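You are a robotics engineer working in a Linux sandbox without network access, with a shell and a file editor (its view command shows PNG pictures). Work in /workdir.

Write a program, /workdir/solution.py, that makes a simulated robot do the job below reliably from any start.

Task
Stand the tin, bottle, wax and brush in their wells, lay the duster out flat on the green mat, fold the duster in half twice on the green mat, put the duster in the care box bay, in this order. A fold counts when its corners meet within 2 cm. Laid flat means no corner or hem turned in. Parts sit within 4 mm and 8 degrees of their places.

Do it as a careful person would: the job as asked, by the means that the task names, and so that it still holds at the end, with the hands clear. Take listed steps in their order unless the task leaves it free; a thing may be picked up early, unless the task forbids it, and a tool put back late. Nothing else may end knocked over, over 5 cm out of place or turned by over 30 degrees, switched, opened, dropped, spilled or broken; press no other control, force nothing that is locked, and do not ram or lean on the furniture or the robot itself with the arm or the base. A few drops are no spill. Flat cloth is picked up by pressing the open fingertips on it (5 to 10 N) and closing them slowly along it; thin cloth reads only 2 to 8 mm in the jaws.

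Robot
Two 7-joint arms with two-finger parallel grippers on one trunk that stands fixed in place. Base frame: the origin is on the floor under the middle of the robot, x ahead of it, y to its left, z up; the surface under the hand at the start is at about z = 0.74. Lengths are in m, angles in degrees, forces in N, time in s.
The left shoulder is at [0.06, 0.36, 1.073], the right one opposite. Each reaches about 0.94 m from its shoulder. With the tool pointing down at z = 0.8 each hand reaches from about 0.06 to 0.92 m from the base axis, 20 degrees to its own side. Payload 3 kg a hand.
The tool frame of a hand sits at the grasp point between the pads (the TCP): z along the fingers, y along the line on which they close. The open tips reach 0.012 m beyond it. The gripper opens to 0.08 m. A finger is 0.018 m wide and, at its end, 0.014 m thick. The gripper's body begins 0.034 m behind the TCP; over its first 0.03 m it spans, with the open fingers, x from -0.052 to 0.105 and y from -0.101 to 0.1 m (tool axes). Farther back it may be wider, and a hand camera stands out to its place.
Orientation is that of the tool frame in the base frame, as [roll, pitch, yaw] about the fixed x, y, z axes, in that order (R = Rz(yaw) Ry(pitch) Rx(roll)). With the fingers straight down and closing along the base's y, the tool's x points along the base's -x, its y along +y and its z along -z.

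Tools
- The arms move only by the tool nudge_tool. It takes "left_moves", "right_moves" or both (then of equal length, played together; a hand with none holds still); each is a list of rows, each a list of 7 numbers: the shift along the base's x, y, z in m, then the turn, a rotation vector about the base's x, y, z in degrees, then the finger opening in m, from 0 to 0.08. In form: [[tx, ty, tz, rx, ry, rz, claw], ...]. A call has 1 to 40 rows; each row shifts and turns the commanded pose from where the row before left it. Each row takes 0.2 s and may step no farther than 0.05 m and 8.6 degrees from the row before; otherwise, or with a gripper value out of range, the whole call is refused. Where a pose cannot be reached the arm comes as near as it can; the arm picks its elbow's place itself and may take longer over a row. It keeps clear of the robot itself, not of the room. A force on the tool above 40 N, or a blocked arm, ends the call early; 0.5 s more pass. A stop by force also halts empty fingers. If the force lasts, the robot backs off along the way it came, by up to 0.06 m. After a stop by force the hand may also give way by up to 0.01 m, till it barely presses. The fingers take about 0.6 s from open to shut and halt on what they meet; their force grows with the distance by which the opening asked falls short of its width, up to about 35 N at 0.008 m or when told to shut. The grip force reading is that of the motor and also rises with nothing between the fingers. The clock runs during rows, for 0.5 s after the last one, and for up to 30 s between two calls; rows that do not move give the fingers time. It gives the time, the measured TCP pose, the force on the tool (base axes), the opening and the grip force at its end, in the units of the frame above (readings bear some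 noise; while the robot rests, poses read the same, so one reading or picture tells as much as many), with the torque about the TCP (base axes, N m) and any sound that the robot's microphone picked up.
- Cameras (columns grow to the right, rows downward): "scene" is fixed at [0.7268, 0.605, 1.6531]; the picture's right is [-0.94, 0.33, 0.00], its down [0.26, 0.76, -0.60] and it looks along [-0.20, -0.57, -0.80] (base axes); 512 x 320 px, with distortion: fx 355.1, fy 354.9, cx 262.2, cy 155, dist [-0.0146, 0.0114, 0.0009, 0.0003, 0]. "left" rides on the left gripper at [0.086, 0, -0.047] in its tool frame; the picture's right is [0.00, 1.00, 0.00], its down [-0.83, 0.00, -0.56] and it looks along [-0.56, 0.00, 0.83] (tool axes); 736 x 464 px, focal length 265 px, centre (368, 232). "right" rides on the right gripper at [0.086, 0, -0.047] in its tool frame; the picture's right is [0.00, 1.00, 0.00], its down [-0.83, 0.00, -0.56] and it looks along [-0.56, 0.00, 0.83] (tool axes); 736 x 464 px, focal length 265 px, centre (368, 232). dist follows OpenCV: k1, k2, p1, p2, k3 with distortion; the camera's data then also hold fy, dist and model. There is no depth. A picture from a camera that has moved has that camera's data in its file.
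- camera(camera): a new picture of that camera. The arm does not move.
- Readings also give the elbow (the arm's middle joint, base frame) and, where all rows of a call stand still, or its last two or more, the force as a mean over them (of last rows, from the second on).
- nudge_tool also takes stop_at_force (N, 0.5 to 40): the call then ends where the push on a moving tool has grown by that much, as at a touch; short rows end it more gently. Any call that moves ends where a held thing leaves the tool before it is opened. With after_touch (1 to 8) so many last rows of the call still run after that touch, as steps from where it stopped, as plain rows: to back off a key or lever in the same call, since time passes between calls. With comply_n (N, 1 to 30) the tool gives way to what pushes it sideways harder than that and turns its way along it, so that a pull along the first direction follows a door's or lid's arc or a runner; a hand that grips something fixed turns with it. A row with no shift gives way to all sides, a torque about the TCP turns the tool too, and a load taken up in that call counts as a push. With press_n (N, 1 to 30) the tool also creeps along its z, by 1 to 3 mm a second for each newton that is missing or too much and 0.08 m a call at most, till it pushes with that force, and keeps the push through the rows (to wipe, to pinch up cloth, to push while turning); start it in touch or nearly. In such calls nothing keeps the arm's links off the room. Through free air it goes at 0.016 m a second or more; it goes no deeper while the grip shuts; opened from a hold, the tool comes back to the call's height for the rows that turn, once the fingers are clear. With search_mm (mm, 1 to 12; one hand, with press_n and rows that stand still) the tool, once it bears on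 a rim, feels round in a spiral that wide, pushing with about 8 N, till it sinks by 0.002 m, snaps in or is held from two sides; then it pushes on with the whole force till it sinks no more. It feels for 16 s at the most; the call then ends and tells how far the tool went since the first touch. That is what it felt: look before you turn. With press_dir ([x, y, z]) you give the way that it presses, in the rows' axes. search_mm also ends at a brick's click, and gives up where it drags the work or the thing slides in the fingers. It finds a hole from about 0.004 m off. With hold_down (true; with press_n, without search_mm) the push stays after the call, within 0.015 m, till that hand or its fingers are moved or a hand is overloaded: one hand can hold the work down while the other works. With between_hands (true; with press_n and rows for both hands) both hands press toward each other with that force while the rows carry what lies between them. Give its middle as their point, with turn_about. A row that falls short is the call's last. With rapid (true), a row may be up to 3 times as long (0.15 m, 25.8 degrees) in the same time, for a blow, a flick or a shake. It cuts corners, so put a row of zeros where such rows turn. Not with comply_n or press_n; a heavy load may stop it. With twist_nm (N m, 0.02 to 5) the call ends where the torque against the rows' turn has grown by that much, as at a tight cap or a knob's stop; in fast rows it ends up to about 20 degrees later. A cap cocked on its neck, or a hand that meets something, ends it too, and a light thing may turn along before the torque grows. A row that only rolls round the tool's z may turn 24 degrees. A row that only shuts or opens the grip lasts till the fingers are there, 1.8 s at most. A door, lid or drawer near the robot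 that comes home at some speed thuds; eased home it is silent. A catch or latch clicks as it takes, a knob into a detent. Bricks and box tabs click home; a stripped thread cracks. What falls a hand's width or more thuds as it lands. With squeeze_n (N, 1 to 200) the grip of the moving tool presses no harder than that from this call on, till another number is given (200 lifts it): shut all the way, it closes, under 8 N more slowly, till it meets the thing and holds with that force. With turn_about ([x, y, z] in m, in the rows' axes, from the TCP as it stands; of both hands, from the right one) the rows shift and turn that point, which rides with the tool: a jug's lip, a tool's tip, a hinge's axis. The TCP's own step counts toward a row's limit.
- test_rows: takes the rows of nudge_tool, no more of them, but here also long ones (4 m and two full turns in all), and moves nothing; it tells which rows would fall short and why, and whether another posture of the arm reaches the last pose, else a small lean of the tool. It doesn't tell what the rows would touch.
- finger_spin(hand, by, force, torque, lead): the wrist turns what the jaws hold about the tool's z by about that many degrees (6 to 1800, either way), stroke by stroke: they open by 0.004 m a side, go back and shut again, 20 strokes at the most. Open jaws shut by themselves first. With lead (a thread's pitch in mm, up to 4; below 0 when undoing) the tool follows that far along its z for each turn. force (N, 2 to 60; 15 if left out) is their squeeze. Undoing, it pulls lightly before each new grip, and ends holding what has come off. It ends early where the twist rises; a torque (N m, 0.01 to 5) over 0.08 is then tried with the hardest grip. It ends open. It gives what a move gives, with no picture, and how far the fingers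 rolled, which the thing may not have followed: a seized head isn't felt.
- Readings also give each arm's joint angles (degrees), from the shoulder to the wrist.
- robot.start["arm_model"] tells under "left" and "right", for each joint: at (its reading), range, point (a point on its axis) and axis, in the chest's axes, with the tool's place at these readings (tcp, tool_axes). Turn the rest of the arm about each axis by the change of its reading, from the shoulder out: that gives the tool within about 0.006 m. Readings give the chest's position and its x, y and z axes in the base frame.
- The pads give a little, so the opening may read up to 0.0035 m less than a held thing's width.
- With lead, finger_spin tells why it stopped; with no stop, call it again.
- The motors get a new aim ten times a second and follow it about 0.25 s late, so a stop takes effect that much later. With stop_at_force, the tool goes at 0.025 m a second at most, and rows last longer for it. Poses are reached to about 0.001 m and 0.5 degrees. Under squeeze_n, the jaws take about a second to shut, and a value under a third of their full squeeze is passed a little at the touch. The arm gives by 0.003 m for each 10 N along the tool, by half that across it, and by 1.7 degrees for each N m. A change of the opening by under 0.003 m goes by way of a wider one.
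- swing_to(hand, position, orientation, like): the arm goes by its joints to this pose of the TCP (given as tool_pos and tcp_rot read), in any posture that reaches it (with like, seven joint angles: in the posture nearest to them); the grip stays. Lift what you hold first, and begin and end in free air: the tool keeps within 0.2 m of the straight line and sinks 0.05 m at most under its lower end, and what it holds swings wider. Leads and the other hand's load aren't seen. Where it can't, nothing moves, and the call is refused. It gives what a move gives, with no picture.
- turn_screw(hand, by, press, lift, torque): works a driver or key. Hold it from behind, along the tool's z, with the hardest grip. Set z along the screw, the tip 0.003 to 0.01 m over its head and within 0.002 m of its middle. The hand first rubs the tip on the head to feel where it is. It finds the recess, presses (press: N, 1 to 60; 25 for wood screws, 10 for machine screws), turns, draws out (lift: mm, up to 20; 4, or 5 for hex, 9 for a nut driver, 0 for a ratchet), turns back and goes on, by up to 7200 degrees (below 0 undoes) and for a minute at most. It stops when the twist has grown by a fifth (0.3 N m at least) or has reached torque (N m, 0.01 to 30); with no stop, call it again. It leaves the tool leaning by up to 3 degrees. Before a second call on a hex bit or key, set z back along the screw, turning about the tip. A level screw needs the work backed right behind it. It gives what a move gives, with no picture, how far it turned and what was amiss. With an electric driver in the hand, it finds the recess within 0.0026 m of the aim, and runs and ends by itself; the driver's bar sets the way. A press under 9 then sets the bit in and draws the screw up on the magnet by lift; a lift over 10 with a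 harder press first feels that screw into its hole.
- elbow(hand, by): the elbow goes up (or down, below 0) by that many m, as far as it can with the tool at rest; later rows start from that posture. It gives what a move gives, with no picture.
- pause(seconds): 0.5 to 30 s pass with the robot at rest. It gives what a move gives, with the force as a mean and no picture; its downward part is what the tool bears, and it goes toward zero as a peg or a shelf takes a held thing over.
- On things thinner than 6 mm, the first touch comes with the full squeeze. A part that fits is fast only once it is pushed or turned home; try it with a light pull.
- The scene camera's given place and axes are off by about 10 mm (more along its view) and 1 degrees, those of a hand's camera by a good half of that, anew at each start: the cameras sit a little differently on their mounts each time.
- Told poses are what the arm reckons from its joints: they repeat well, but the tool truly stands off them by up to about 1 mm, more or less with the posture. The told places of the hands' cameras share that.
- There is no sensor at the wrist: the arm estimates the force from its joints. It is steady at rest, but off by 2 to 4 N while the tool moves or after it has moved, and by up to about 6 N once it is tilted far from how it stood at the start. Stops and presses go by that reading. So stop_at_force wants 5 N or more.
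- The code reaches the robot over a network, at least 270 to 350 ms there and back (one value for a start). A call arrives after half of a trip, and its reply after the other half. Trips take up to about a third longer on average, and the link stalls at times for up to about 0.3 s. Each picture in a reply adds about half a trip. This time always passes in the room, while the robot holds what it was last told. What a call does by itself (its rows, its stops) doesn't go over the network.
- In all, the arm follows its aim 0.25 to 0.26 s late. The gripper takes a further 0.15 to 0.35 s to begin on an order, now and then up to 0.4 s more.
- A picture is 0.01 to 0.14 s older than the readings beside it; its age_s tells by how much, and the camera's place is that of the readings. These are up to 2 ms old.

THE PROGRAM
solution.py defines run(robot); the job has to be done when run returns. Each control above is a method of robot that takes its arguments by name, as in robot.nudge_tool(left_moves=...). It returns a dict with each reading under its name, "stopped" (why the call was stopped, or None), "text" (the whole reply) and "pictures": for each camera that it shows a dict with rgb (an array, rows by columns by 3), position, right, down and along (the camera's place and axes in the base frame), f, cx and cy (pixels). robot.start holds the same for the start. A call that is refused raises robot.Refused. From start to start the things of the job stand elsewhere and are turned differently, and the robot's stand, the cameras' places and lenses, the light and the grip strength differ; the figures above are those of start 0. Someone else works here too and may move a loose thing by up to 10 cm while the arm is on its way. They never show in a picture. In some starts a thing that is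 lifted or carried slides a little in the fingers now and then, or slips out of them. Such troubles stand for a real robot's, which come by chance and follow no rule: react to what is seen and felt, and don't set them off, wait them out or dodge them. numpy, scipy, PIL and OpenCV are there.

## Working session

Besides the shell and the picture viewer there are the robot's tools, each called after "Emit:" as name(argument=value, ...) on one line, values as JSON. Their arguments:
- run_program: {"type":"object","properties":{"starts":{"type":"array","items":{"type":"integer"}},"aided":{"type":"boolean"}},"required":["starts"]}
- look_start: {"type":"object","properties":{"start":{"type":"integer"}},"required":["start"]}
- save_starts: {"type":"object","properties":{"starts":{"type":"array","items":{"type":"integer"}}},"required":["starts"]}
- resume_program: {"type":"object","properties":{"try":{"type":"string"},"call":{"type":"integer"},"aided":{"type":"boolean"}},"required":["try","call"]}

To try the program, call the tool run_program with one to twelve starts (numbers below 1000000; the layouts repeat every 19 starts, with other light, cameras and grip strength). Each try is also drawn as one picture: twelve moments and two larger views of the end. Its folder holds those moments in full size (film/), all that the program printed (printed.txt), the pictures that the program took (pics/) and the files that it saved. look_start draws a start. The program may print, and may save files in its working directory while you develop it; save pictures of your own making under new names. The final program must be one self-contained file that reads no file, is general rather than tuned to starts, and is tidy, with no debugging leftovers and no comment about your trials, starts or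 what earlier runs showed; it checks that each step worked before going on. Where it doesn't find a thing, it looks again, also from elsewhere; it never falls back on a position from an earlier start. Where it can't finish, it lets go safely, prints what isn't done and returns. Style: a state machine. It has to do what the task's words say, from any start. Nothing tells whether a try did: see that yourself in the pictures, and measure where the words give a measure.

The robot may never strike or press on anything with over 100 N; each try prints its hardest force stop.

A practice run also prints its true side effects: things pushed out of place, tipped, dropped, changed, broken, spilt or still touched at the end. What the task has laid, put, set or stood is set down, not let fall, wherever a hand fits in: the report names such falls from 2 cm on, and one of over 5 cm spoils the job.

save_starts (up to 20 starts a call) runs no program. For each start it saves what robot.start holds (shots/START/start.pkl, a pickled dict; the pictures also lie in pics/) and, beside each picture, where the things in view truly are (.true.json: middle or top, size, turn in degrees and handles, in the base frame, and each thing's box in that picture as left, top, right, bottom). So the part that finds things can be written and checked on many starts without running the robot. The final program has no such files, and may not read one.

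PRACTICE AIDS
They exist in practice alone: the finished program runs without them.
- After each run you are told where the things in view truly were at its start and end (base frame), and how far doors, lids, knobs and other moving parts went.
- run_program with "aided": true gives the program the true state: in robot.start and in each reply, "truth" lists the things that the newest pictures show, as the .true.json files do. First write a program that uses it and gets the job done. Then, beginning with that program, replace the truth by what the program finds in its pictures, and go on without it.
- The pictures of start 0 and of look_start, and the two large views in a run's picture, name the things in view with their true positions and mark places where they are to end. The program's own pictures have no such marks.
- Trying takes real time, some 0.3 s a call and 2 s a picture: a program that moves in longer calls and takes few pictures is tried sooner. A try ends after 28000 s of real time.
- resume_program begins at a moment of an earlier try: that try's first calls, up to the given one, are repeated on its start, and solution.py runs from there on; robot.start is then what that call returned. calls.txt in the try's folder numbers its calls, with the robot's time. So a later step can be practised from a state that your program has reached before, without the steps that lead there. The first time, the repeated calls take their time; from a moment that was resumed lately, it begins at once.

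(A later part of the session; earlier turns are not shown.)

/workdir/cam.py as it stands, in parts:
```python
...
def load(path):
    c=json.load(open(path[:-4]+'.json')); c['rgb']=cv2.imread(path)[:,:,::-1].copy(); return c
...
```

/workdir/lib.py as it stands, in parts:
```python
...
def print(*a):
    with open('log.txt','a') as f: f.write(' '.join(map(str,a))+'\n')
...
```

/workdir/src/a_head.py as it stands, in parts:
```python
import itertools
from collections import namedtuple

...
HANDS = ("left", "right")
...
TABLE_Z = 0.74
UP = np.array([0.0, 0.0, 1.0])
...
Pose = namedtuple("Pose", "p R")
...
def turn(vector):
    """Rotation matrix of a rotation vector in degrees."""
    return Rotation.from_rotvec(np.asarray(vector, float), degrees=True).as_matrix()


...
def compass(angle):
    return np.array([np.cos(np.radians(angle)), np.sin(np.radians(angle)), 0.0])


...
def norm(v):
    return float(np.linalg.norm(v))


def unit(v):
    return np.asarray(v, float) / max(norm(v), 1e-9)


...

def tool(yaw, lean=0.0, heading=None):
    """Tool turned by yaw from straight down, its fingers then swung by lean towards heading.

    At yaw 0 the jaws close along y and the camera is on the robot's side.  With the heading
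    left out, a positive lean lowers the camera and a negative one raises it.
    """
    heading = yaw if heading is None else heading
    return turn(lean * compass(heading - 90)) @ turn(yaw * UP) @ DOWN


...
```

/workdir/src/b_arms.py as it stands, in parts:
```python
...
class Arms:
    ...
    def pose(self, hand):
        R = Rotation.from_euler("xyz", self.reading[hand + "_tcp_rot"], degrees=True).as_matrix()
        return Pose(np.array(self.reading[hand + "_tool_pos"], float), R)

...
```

View /workdir/v/m.png

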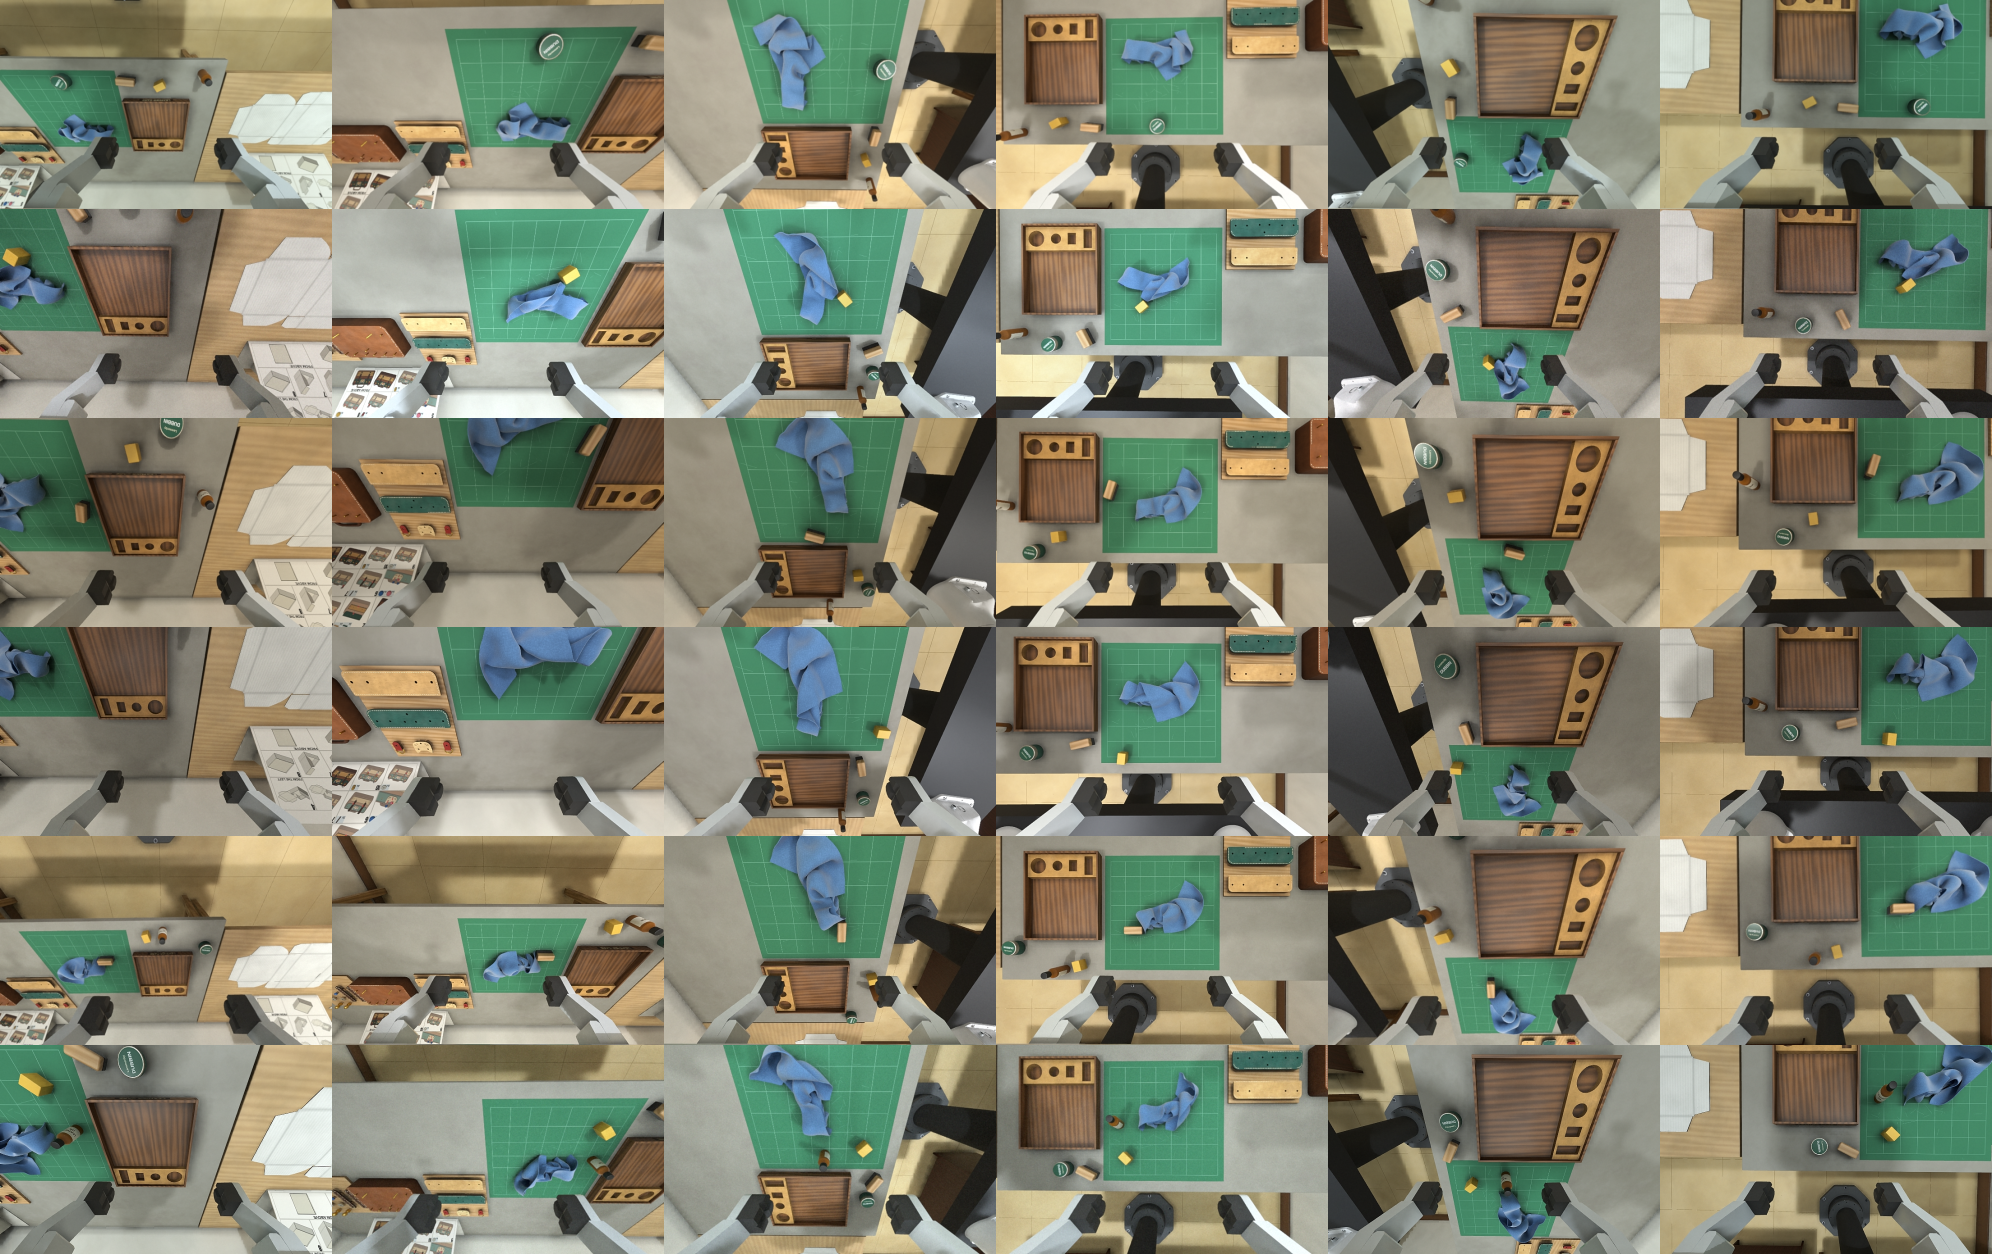

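```bash
cd /workdir; cat runs/008_start19/pics/002_right.json; echo; cat > src/c_view.py <<'E'


# ------------------------------------------------------------------ pictures

CAMERA_AT = np.array([0.086, 0.0, -0.047])
CAMERA_AXES = np.array([[0.0, 1.0, 0.0], [-0.829, 0.0, -0.559], [-0.559, 0.0, 0.829]])
CAMERA_TILT = 34.0


def eye_pose(target, yaw, tilt, distance):
    """Tool pose whose camera looks at the target, tilted off the vertical towards yaw."""
    R = tool(yaw, tilt - CAMERA_TILT)
    return Pose(np.array(target) - distance * R @ CAMERA_AXES[2] - R @ CAMERA_AT, R)


def box_corners(low, high):
    return np.array(list(itertools.product(*zip(low, high))))


def sample(image, uv):
    """Values of an image at pixel positions of any shape."""
    flat = uv.reshape(-1, uv.shape[-2], 2).astype(np.float32)
    values = cv2.remap(image, flat[..., 0], flat[..., 1], cv2.INTER_LINEAR,
                       borderMode=cv2.BORDER_REPLICATE)
    return values.reshape(uv.shape[:-1] + image.shape[2:])


class View:
    """A picture with its camera; `free` marks the pixels that nothing of the hand hides."""

    def __init__(self, picture, jaw=None):
        self.image = cv2.GaussianBlur(picture["rgb"].astype(np.float32), (0, 0), 0.7)
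        self.told = Pose(np.array(picture["position"], float), Rotation.from_matrix(
            np.array([picture[k] for k in ("right", "down", "along")], float).T).as_matrix())
        self.eye = self.told
        self.focal = np.array([picture["f"], picture.get("fy", picture["f"])])
        self.centre = np.array([picture["cx"], picture["cy"]]) - 0.5
        self.free = np.zeros(self.image.shape[:2], np.float32)
        self.free[2:-2, 2:-2] = 1
        if jaw is not None:
            self._hide_fingers(jaw)

    def _hide_fingers(self, jaw):
        tip = box_corners((-0.013, -0.004, -0.014), (0.013, 0.019, 0.016))
        root = box_corners((-0.015, -0.002, -0.042), (0.015, 0.032, -0.01))
        for side, block in itertools.product((1, -1), (tip, root)):
            local = ((block + [0, jaw / 2, 0]) * [1, side, 1] - CAMERA_AT) @ CAMERA_AXES.T
            self.hide(placed(self.told, local))

    def hide(self, points):
        uv = np.clip(self.project(points), -2000, 2000).astype(np.int32)
        cv2.fillConvexPoly(self.free, cv2.convexHull(uv), 0)

    def corrected(self, error):
        """The same picture from a camera that is off by a shift and a turn in its own axes."""
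        view = copy.copy(self)
        view.eye = Pose(placed(self.told, error[:3]), self.told.R @ turn(error[3:]))
        return view

    def project(self, points):
        local = (points - self.eye.p) @ self.eye.R
        return self.centre + self.focal * local[..., :2] / np.maximum(local[..., 2:], 1e-3)

    def on_level(self, uv, z):
        """The points at height z that these pixels show."""
        rays = np.concatenate([(uv - self.centre) / self.focal, np.ones_like(uv[..., :1])], -1)
        rays = rays @ self.eye.R.T
        return self.eye.p + rays * (z - self.eye.p[2]) / np.minimum(rays[..., 2:], -1e-3)


class Chart:
    """A square grid over a level plane; rows run along x and columns along y."""

    def __init__(self, middle, half, cell):
        self.cell = cell
        self.low = np.array(middle, float) - [half, half, 0]
        self.size = int(round(2 * half / cell)) + 1
        self.points = self.place(np.stack(np.meshgrid(*[np.arange(self.size)] * 2), -1))

    def place(self, uv):
        uv = np.asarray(uv, float)
        return self.low + self.cell * np.stack([uv[..., 1], uv[..., 0], 0 * uv[..., 0]], -1)

    def draw(self, view, image):
        """The image of a view laid on this grid, and where that view sees the grid."""
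        uv = view.project(self.points)
        return sample(image, uv), sample(view.free, uv) > 0.99


# ------------------------------------------------------------------ fitting outlines

Edges = namedtuple("Edges", "view points tangents shown ridge")


def lines(*ends, gap=0.004):
    """Points and tangents along straight lines, given by their two ends."""
    points, tangents = [], []
    for a, b in np.array(ends, float):
        count = max(2, int(round(norm(b - a) / gap)))
        points += [a + s * (b - a) for s in (np.arange(count) + 0.7) / (count + 0.4)]
        tangents += [unit(b - a)] * count
    return np.array(points), np.array(tangents)


def rectangle(x, y, half_x, half_y, z, gap=0.004):
    ring = [(x + a * half_x, y + b * half_y, z) for a, b in ((1, 1), (-1, 1), (-1, -1), (1, -1))]
    return lines(*zip(ring, ring[1:] + ring[:1]), gap=gap)


def circle(x, y, radius, z, count=36):
    spokes = np.array([compass(a) for a in np.arange(count) * 360 / count])
    return np.array([x, y, z]) + radius * spokes, np.cross(UP, spokes)


def joined(*curves):
    return tuple(np.concatenate(column) for column in zip(*curves))


def seek_edges(edges, reach):
    """For each outline point: the picture's normal, the way to the edge on it, and a weight."""
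    view = edges.view
    uv = view.project(edges.points)
    along = view.project(edges.points + 0.001 * edges.tangents) - uv
    along /= np.maximum(np.linalg.norm(along, axis=1, keepdims=True), 1e-9)
    normal = np.stack([-along[:, 1], along[:, 0]], 1)
    ticks = np.arange(-reach - 2, reach + 2.1, 0.5)
    track = uv[:, None] + ticks[:, None] * normal[:, None]
    track = np.clip(track, -10, 2000)
    profile = sum(sample(view.image, track + s * along[:, None]) for s in (-1.5, 0, 1.5)) / 3
    if edges.ridge:
        grey = profile.mean(2)
        response = 2 * (grey[:, 4:-4] - np.maximum(grey[:, :-8], grey[:, 8:]))
    else:
        response = np.linalg.norm(profile[:, 6:-2] - profile[:, 2:-6], axis=2)
    response = response / (profile.mean((1, 2))[:, None] + 20)
    ticks = ticks[4:-4]
    peaks = np.zeros_like(response)
    top = (response[:, 1:-1] >= response[:, :-2]) & (response[:, 1:-1] >= response[:, 2:])
    peaks[:, 1:-1] = top * np.sqrt(np.maximum(response[:, 1:-1], 0))
    best = np.clip(np.argmax(peaks * np.exp(-0.7 * (ticks / reach) ** 2), 1), 1, len(ticks) - 2)
    rows = np.arange(len(uv))
    a, b, c = (response[rows, best + k] for k in (-1, 0, 1))
    way = ticks[best] + 0.25 * (c - a) / np.maximum(2 * b - a - c, 1e-6)
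    seen = edges.shown & (sample(view.free, track).min(1) > 0.99)
    weight = np.clip((peaks[rows, best] ** 2 - 0.04) / 0.12, 0, 1) * seen
    return normal, np.clip(way, -reach, reach), weight, seen


def fit_outline(outline, x, spread, reaches):
    """Least squares fit of outline(x), a list of Edges, to the edges in the pictures.

    `spread` is the expected error of each first guess.  Gives the fitted values and the
    share of the outline that lies on an edge.
    """
    first, x, spread = np.array(x, float), np.array(x, float), np.array(spread, float)

    def pixels(values):
        return np.concatenate([e.view.project(e.points) for e in outline(values)])

    for reach in reaches:
        normal, way, weight, seen = joined(*[seek_edges(e, reach) for e in outline(x)])
        uv = pixels(x)
        slope = np.stack([((pixels(x + 0.01 * d) - uv) * normal).sum(1) * 100
                          for d in np.diag(spread)], 1)
        slope[~seen] = 0
        step = np.zeros(len(x))
        for scale in np.geomspace(reach / 2, max(0.5, reach / 6), 8):
            w = weight / (1 + ((way - slope @ step) / scale) ** 2) ** 2 / 4
            step = np.linalg.solve((slope.T * w) @ slope + np.eye(len(x)),
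                                   (slope.T * w) @ way - (x - first) / spread)
        x = x + step * spread
    hits = (abs(way - slope @ step) < 1.2) & (weight > 0.2)
    return x, hits.sum() / max(seen.sum(), 20)
E
python3 - <<'E'
import re
s=open('/workdir/src/a_head.py').read()
s=s.replace("import itertools\n","import copy\nimport itertools\n")
s=s.replace('''def tool(yaw''','''def placed(pose, points):
    """Points given in the frame of a pose, in the base frame."""
    return pose.p + np.asarray(points) @ pose.R.T


def level_pose(x, y, yaw, z=TABLE_Z):
    return Pose(np.array([x, y, z]), turn(yaw * UP))


def tool(yaw''')
open('/workdir/src/a_head.py','w').write(s)
E
cat > dv.py <<'E'
# dev helpers: exec the source modules, load saved pictures
import json,glob,pickle,os,sys,cv2,numpy as np
def use(*names,g=None):
    g=g if g is not None else sys._getframe(1).f_globals
    for n in names: exec(compile(open(f'/workdir/src/{n}.py').read(),f'/workdir/src/{n}.py','exec'),g)
def pic(path):
    c=json.load(open(path[:-4]+'.json')); c['rgb']=cv2.imread(path)[:,:,::-1].copy(); return c
def files(d): return [x for x in sorted(glob.glob(d+'/pics/*.png')) if 'scene' not in x]
def sheet(ims,cols,path='v/m.png'):
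    ims=list(ims); h=max(i.shape[0] for i in ims); w=max(i.shape[1] for i in ims)
    ims=[cv2.copyMakeBorder(i,0,h-i.shape[0],0,w-i.shape[1],0) for i in ims]
    while len(ims)%cols: ims.append(np.zeros_like(ims[0]))
    cv2.imwrite(path,np.vstack([np.hstack(ims[i:i+cols]) for i in range(0,len(ims),cols)])[:,:,::-1])
E
cat > t_cal.py <<'E'
from dv import *
use('a_head','b_arms','c_view')
G=np.arange(-0.175,0.176,0.05)
GRID=lines(*[((g,-0.175,0),(g,0.175,0)) for g in G],*[((-0.175,g,0),(0.175,g,0)) for g in G],gap=0.0125)
BORDER=rectangle(0,0,0.195,0.195,0,0.0125)
out={}
for d in sorted(glob.glob('runs/008_*')):
    T=pickle.load(open(d+'/truth.pkl','rb')); m=T['green mat']['top']
    fs=files(d); V={h:[View(pic(f),0.08) for f in fs if h in f] for h in HANDS}
    def outline(x):
        P=level_pose(*x[:3]); E=[]
        for k,h in enumerate(HANDS):
            for v in V[h][:3]:
                v=v.corrected(x[3+6*k:9+6*k])
                for (p,t),r in ((GRID,True),(BORDER,False)): E.append(Edges(v,placed(P,p),t@P.R.T,True,r))
        return E
    x,q=fit_outline(outline,[m[0]+0.004,m[1]-0.004,0.5]+[0]*12,[0.01,0.01,1]+[0.005]*3+[0.6]*3+[0.005]*3+[0.6]*3,(14,8,4,2,2))
    res=[]
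    for e in outline(x):
        n,w,wt,seen=seek_edges(e,2); res.append(np.sqrt((w**2*wt).sum()/(wt.sum()+1e-9)))
    print(d[-2:],np.round((x[:2]-m[:2])*1e3,1),round(x[2],2),np.round(x[3:6]*1e3,1),np.round(x[6:9],2),np.round(x[9:12]*1e3,1),np.round(x[12:],2),round(q,2),np.round(res[::2],2))
    out[d]=x
pickle.dump(out,open('cal8.pkl','wb'))
E
time python3 t_cal.py
```

```text
{"position": [0.647, -0.111, 1.0675], "right": [-1.0, -0.0016, 0.0008], "down": [-0.0011, 0.9055, 0.4244], "along": [-0.0014, 0.4244, -0.9055], "f": 264.8, "cx": 368.0, "cy": 232.0, "age_s": 0.119}
19 [-0.7  0.2] -0.07 [-1.2 11.4 -1.4] [ 0.18  0.23 -0.41] [-0.5  3.3  3.9] [-0.03 -0.94  0.24] 0.8 [0.39 0.4  0.23 0.22 0.19 0.23]
20 [-1. -1.] 0.13 [-1.8 -0.7 -9.5] [-0.75 -0.13  0.17] [ -5.    0.7 -11.2] [-0.16 -0.06 -0.49] 0.79 [0.35 0.4  0.5  0.25 0.18 0.3 ]
21 [-0.2  0.7] 0.01 [-0.7  0.2 -8.9] [-0.07 -0.11 -0.88] [ 1.2 -4.6  4. ] [-0.12 -0.68  0.05] 0.81 [0.5  0.56 0.4  0.26 0.21 0.23]
22 [-0.1 -0.5] -0.11 [2.4 5.  3.6] [ 0.18 -0.58  0.39] [2.4 0.6 7. ] [-0.23 -0.05  0.81] 0.83 [0.18 0.26 0.22 0.26 0.2  0.26]
23 [-1.  -0.4] -0.17 [-1.2 -0.9  3.4] [ 0.57  0.62 -0.17] [ 1.1  0.3 -4. ] [ 0.22  0.42 -0.23] 0.8 [0.3  0.35 0.3  0.22 0.19 0.27]
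24 [ 0.4 -0.5] 0.28 [-1.   0.8  2.8] [-0.1  -0.65 -0.47] [-1.2 -0.7  6.9] [-0.17 -0.34  0.37] 0.84 [0.24 0.29 0.36 0.22 0.17 0.26]
25 [-1.2 -0.7] -0.29 [-4.4  2.8  0.3] [-0.1  -0.53  0.2 ] [-1.5  2.9 14.2] [0.01 0.25 0.35] 0.79 [0.21 0.42 0.35 0.19 0.24 0.25]
26 [-0.5 -0.3] 0.31 [ 0.  -4.5 -5.3] [-0.1 -0.4  0.1] [ 0.1 -7.1 -4.4] [-0.4  -0.15 -0.2 ] 0.81 [0.32 0.38 0.31 0.23 0.2  0.24]
28 [-0.3  0.8] 0.14 [-2.8 -1.8 -0.2] [-0.85  0.79  0.14] [  2.3  -3.2 -12.5] [ 0.32  0.49 -0.13] 0.75 [0.65 0.42 0.41 0.27 0.15 0.24]
29 [-2.  -2.2] -0.12 [ 0.3 -3.4 11.5] [ 0.17 -0.22  0.75] [ 0.1  2.5 -5.1] [-0.36 -0.04  0.14] 0.78 [0.38 0.5  0.32 0.26 0.33 0.29]
32 [ 1.5 -0.1] 0.25 [ 1.7  1.  -3.7] [ 0.36 -0.18  0.02] [-4.5 -9.4  5.3] [ 0.3   0.22 -0.1 ] 0.78 [0.42 0.33 0.35 0.24 0.87 0.28]
33 [-0.8 -1.4] -0.03 [2.4 7.5 3.6] [-0.67 -0.32 -0.39] [ 1.4  3.6 14.5] [ 0.09 -0.59 -0.19] 0.79 [0.3  0.28 0.29 0.24 0.38 0.28]
real	0m3.034s
user	0m3.109s
sys	0m0.088s
```

```bash
cd /workdir; cat > t_box.py <<'E'
from dv import *
use('a_head','b_arms','c_view')
cal=pickle.load(open('cal8.pkl','rb'))
D=[]
for d in sorted(glob.glob('runs/008_*')):
    T=pickle.load(open(d+'/truth.pkl','rb')); x=cal[d]; fs=files(d)
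    V={h:[View(pic(f),0.08).corrected(x[3+6*k:9+6*k]) for f in fs if h in f] for k,h in enumerate(HANDS)}
    D.append((d,T,V))
if __name__=='__main__':
  ims=[]
  for z,h,i in ((0.762,'left',1),(0.762,'right',2),(0.766,'left',1),(0.766,'left',2)):
    acc=0;w=0
    for d,T,V in D:
        b=np.array(T['green mat']['top'])+[0.05,0.325,0]; b[2]=z
        C=Chart(b,0.16,0.0005); im,ok=C.draw(V[h][i],V[h][i].image); acc=acc+im*ok[...,None]; w=w+ok
    im=np.clip(1.3*acc/np.maximum(w,1)[...,None],0,255).astype(np.uint8)
    for k in range(0,641,20):
        cv2.line(im,(k,0),(k,6 if k%100!=20 else 14),(255,255,255)); cv2.line(im,(0,k),(6 if k%100!=20 else 14,k),(255,255,255))
    ims.append(im)
  sheet(ims,2)
E
python3 t_box.py
```

```text
(no output)
```

View /workdir/v/m.png

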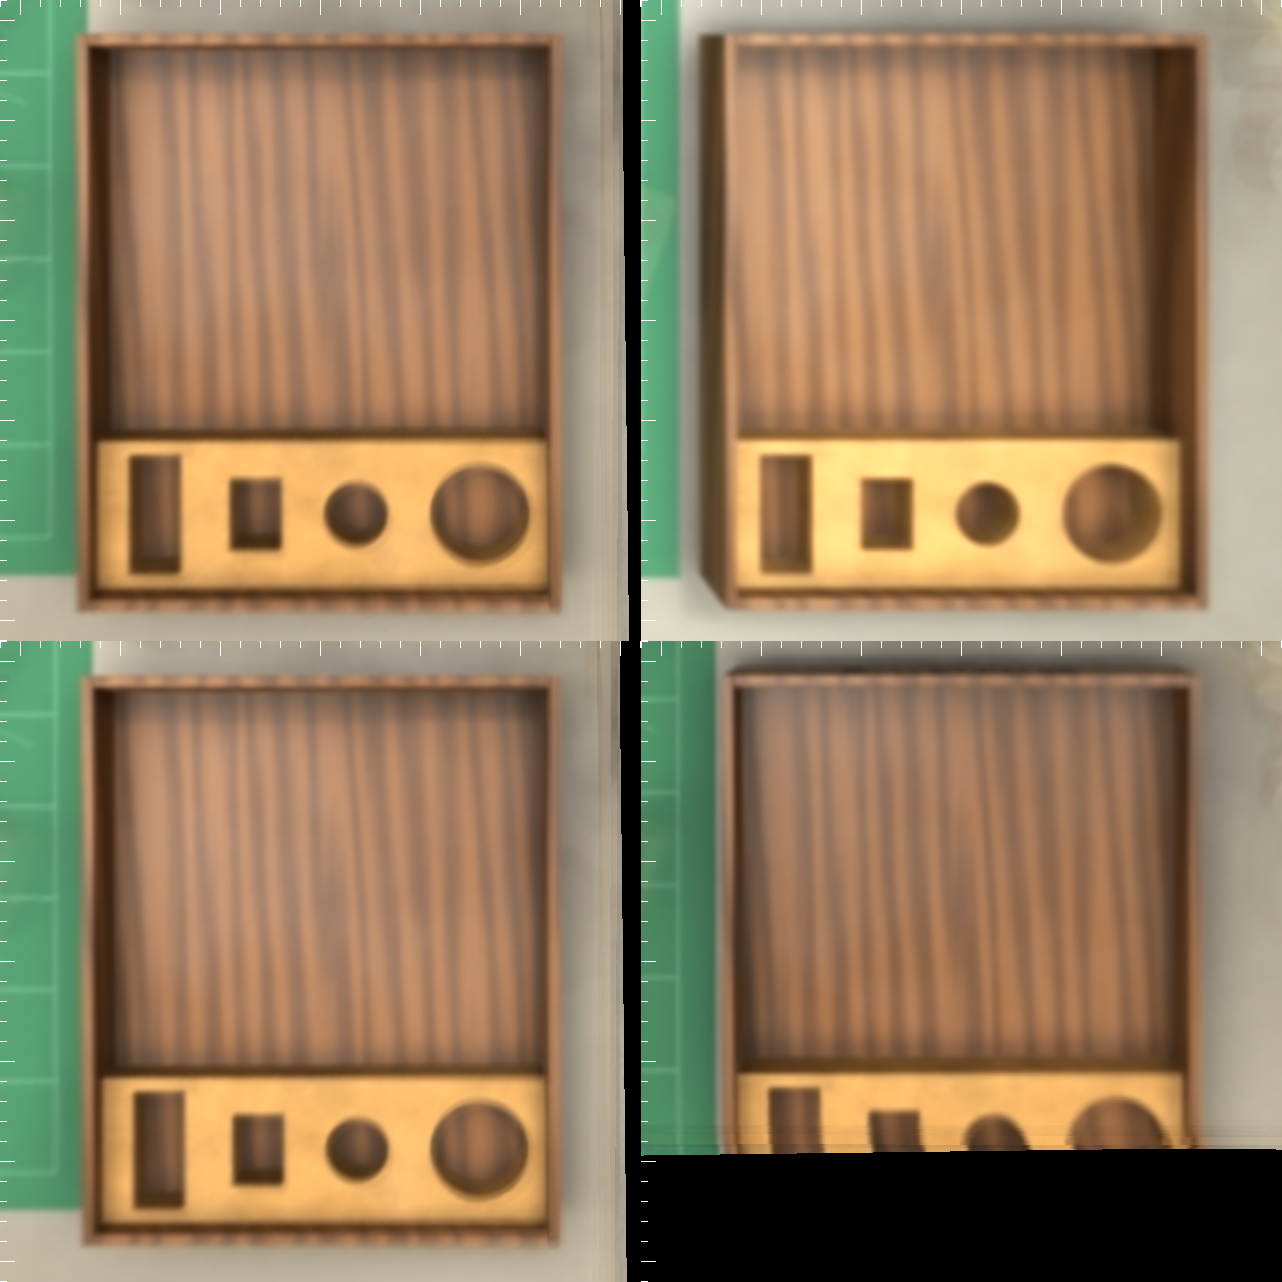

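```bash
cd /workdir; cat > t_box2.py <<'E'
from t_box import *
def rect(x,y,hx,hy,z,hx0,hy0):
    p,t=rectangle(0,0,hx0,hy0,0); return p*[hx/hx0,hy/hy0,1]+[x,y,z],t
names='z wx yb yw yo yt bx by wxh wyh ro rt near ox oy rz'.split()
g0=np.array([0.020,0.098,-0.08,-0.03,0.02,0.082,0.03,0.013,0.018,0.013,0.016,0.025,0.059,0.143,0.12,0.026])
R=[]
for d,T,V in D:
    b=np.array(T['green mat']['top'])+[0.05,0.325,0]
    def outline(x):
        P=level_pose(*x[:3]); z,wx,yb,yw,yo,yt,bx,by,wxh,wyh,ro,rt,near,ox,oy,rz=x[3:]
        p,t=joined(rect(wx,yb,bx,by,z,.03,.013),rect(wx,yw,wxh,wyh,z,.018,.013),circle(wx,yo,ro,z),circle(wx,yt,rt,z),lines(((near,-.1,z),(near,.1,z))),rect(0,0,ox,oy,rz,.143,.12))
        return [Edges(v,placed(P,p),t@P.R.T,True,False) for v in V['left'][:7]+V['right'][:3]]
    x,q=fit_outline(outline,[b[0],b[1],0,*g0],[0.003,0.003,0.5]+[0.002]*16,(4,3,2,2))
    R.append(x[3:]); print(d[-2:],np.round((x[:2]-b[:2])*1e3,1),round(x[2],2),round(q,2))
print(dict(zip(names,np.round(np.median(R,0)*1e3,2).tolist()))); print(np.round(np.std(R,0)*1e3,2))
# part crops
ims=[]
for name in ('dubbin tin','oil bottle','wax block','horsehair brush'):
  for d,T,V in D[:9]:
    c=np.array(T[name]['centre']); v=min(V['left'],key=lambda v:norm(v.eye.p-c)+(0 if 60<v.project(c)[1]<330 and 60<v.project(c)[0]<670 else 9))
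    u,w=v.project(c).astype(int); im=cv2.copyMakeBorder(v.image.astype(np.uint8),80,80,80,80,0)[w+10:w+150,u+10:u+150]
    ims.append(cv2.resize(im,(220,220),interpolation=cv2.INTER_CUBIC))
sheet(ims,9)
E
python3 t_box2.py
```

```text
19 [ 0.3 -0.3] -0.18 0.88
20 [-0.5  0.4] 0.11 0.86
21 [ 0.3 -0.1] 0.06 0.76
22 [ 1.  -0.6] -0.11 0.94
23 [0.8 0.2] -0.16 0.85
24 [-1. -0.] 0.25 0.92
25 [ 1.  -1.1] -0.38 0.89
26 [-0.9  0.5] 0.25 0.8
28 [-1.5 -0.6] 0.11 0.85
29 [ 0.1 -1. ] -0.17 0.8
32 [ 0.2 -0.6] 0.21 0.86
33 [ 0.1 -0.3] -0.09 0.9
{'z': 18.02, 'wx': 99.44, 'yb': -83.51, 'yw': -33.06, 'yo': 17.58, 'yt': 80.35, 'bx': 30.06, 'by': 12.96, 'wxh': 18.11, 'wyh': 13.14, 'ro': 15.91, 'rt': 25.0, 'near': 62.09, 'ox': 143.12, 'oy': 119.66, 'rz': 25.32}
[0.64 0.6  0.9  0.55 0.59 0.72 0.19 1.02 0.19 0.15 0.16 0.14 0.44 0.5
 0.66 0.44]
```

View /workdir/v/m.png

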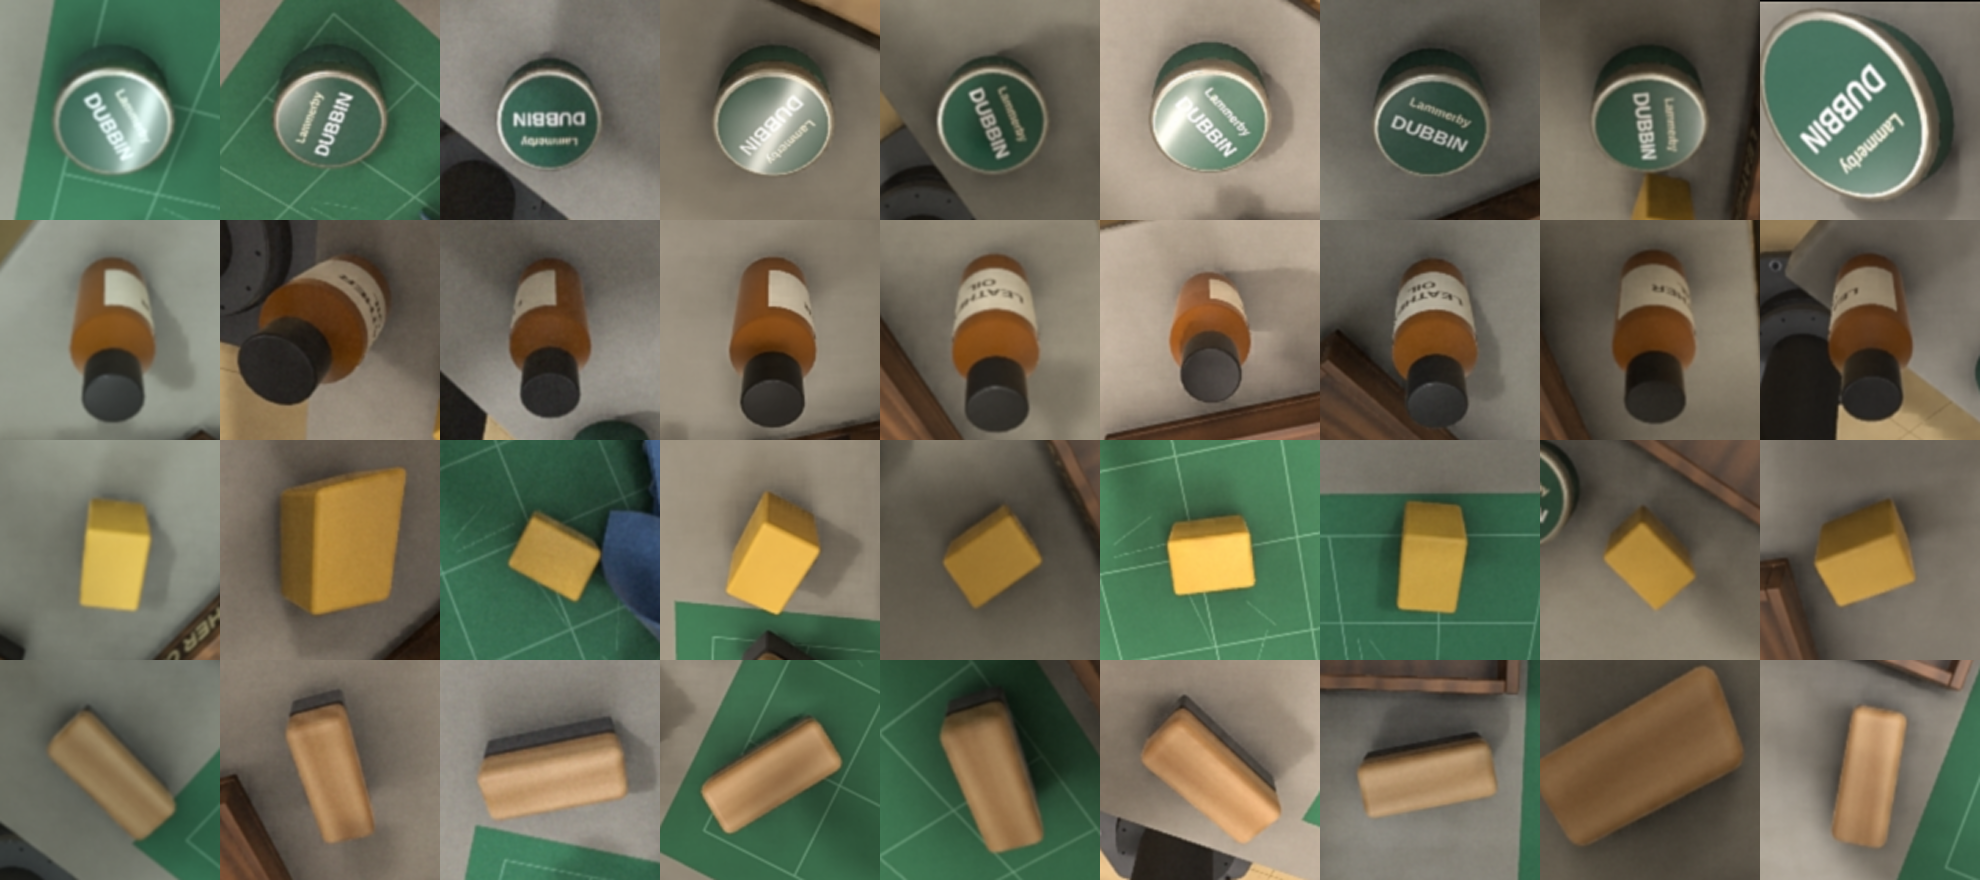

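```bash
cd /workdir; python3 - <<'E'
s=open('src/c_view.py').read()
s=s.replace('''    """Least squares fit of outline(x), a list of Edges, to the edges in the pictures.

    `spread` is the expected error of each first guess.  Gives the fitted values and the
    share of the outline that lies on an edge.
''','''    """Least squares fit of outline(x, near), a list of Edges, to the edges in the pictures.

    The outline is the one that shows at the values `near`.  `spread` is the expected error of
    each first guess.  Gives the fitted values and the share of the outline that is on an edge.
''').replace("for e in outline(values)])","for e in outline(values, x)])").replace("for e in outline(x)])","for e in outline(x, x)])")
open('src/c_view.py','w').write(s)
E
cat > src/d_parts.py <<'E'


# ------------------------------------------------------------------ the parts

def lathe(*profile):
    """Corner points of a round solid from (radius, height) pairs."""
    return np.concatenate([circle(0, 0, r, z, 32)[0] for r, z in profile])


def block(half_x, half_y, bottom, top, bevel):
    low, high = np.array([-half_x, -half_y, bottom]), np.array([half_x, half_y, top])
    insets = [bevel * np.array(k) for k in itertools.product((0, 0.3, 0.42, 1), repeat=3)
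              if sorted(k) in ([0, 1, 1], [0.3, 0.3, 1], [0.42] * 3)]
    return np.concatenate([box_corners(low + inset, high - inset) for inset in insets])


def inside(hull, uv, margin):
    """Which pixels lie more than the margin within a convex polygon."""
    contour = hull.astype(np.float32)
    return np.array([cv2.pointPolygonTest(contour, (float(u), float(v)), True) > margin
                     for u, v in uv])


def silhouettes(solids, pose, view):
    """The visible outlines of convex solids, as points and tangents in their own frame."""
    rims = []
    for corners in solids:
        uv = view.project(placed(pose, corners))
        order = cv2.convexHull(uv.astype(np.float32), returnPoints=False)[:, 0]
        rims.append((corners[order], uv[order]))
    eye = (view.eye.p - pose.p) @ pose.R
    curves = []
    for k, (rim, _) in enumerate(rims):
        ring = np.vstack([rim, rim[:1]])
        steps = np.diff(ring, axis=0)
        length = np.r_[0, np.cumsum(np.linalg.norm(steps, axis=1))]
        at = np.arange(0.001, length[-1], 0.002)
        piece = np.searchsorted(length, at) - 1
        tangents = steps[piece] / np.diff(length)[piece, None]
        points = ring[piece] + tangents * (at - length[piece])[:, None]
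        keep = np.ones(len(points), bool)
        for j, (_, hull) in enumerate(rims):
            between = (solids[j].mean(0) - solids[k].mean(0))[2]
            if j != k and between * (eye[2] - solids[k][:, 2].mean() - between / 2) > 0:
                keep &= ~inside(hull, view.project(placed(pose, points)), -1.0)
        curves.append((points[keep], tangents[keep]))
    return joined(*curves)
E
cat > t_parts.py <<'E'
from t_box import *
use('d_parts')
import t_box
SH={'dubbin tin':(lambda a:[lathe((a[0],0),(a[0],a[1])),lathe((a[2],a[1]),(a[2],0.028-a[3]),(a[2]-a[3],0.028))],[0.0235,0.019,0.024,0.001]),
'oil bottle':(lambda a:[lathe((a[0]-0.001,0),(a[0],0.001),(a[0],a[1]),(a[2],a[3])),lathe((a[4],a[5]),(a[4],a[6]))],[0.015,0.052,0.007,0.06,0.009,0.063,0.078]),
'wax block':(lambda a:[block(a[0],a[1],0,0.034,a[2])],[0.012,0.017,0.001]),
'horsehair brush':(lambda a:[block(a[0],a[1],0,a[2],0.0005),block(a[3],a[4],a[2],0.034,a[5])],[0.011,0.027,0.016,0.012,0.029,0.004])}
ims=[];POSES={}
for name,(mk,a0) in SH.items():
  res=[]
  for n,(d,T,V) in enumerate(D):
    c=np.array(T[name]['centre']); vs=[v for v in V['left'][1:] if norm(v.eye.p-c)<0.3]
    def outline(x,near):
        P=level_pose(*x[:3]); Pn=level_pose(*near[:3]); E=[]; Sn=mk(near[3:]); S=mk(x[3:])
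        A=np.concatenate(Sn); dA=np.concatenate(S)-A
        for v in vs:
            p,t=silhouettes(Sn,Pn,v)
            dist=np.linalg.norm(p[:,None]-A,axis=2); # move each point like the segment it lies on
            rel=A[None]-p[:,None]; al=(rel*t[:,None]).sum(2); off=np.linalg.norm(rel-al[...,None]*t[:,None],axis=2)
            i=np.argmin(np.where(al>=0,off*100+al,9),1); j=np.argmin(np.where(al<0,off*100-al,9),1); r=np.arange(len(p)); w=(al[r,i]/(al[r,i]-al[r,j]+1e-9))[:,None]
            E.append(Edges(v,placed(P,p+dA[i]*(1-w)+dA[j]*w),t@P.R.T,True,False))
        return E
    x,q=fit_outline(outline,[c[0],c[1],T[name]['yaw'],*a0],[0.002,0.002,2]+[0.002]*len(a0),(5,3,2))
    res.append([*((x[:2]-c[:2])*1e3),x[2]-T[name]['yaw'],q,*(x[3:]*1e3)])
    if n<9:
        e=min(outline(x,x),key=lambda e:norm(e.view.eye.p-c)+(0 if 60<e.view.project(c)[1]<330 and 60<e.view.project(c)[0]<670 else 9)); v=e.view
        u,w=v.project(c).astype(int); im=cv2.resize(cv2.copyMakeBorder(v.image.astype(np.uint8),80,80,80,80,0)[w+25:w+135,u+25:u+135],(220,220),interpolation=cv2.INTER_CUBIC)
        for p in (v.project(e.points)-[u-55,w-55]+0.5)*2-0.5: cv2.circle(im,tuple(int(round(k)) for k in p),0,(255,0,255),1)
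        ims.append(im)
  print(name,np.round(np.median(res,0),2),'\n  sd',np.round(np.std(res,0),2))
sheet(ims,9)
E
time python3 t_parts.py
```

```text
dubbin tin [-0.49  0.2  -0.    0.79 23.95 18.17 22.99  1.21] 
  sd [0.78 0.46 0.06 0.09 0.33 1.   0.47 0.79]
oil bottle [-1.600e-01  4.700e-01 -1.000e-02  8.300e-01  1.478e+01  5.183e+01
  7.000e+00  6.000e+01  9.170e+00  6.383e+01  7.778e+01] 
  sd [1.03 0.77 0.07 0.12 0.22 0.41 0.06 0.06 0.19 0.84 0.83]
wax block [-0.19 -0.11  0.13  0.89 11.82 16.73  0.93] 
  sd [0.97 0.67 0.33 0.14 0.2  0.24 0.67]Traceback (most recent call last):
  File "/workdir/t_parts.py", line 23, in <module>
    x,q=fit_outline(outline,[c[0],c[1],T[name]['yaw'],*a0],[0.002,0.002,2]+[0.002]*len(a0),(5,3,2))
        ~~~~~~~~~~~^^^^^^^^^^^^^^^^^^^^^^^^^^^^^^^^^^^^^^^^^^^^^^^^^^^^^^^^^^^^^^^^^^^^^^^^^^^^^^^^
  File "/workdir/src/c_view.py", line 161, in fit_outline
    normal, way, weight, seen = joined(*[seek_edges(e, reach) for e in outline(x, x)])
    ^^^^^^^^^^^^^^^^^^^^^^^^^
ValueError: not enough values to unpack (expected 4, got 0)

real	0m9.957s
user	0m9.804s
sys	0m0.352s
```

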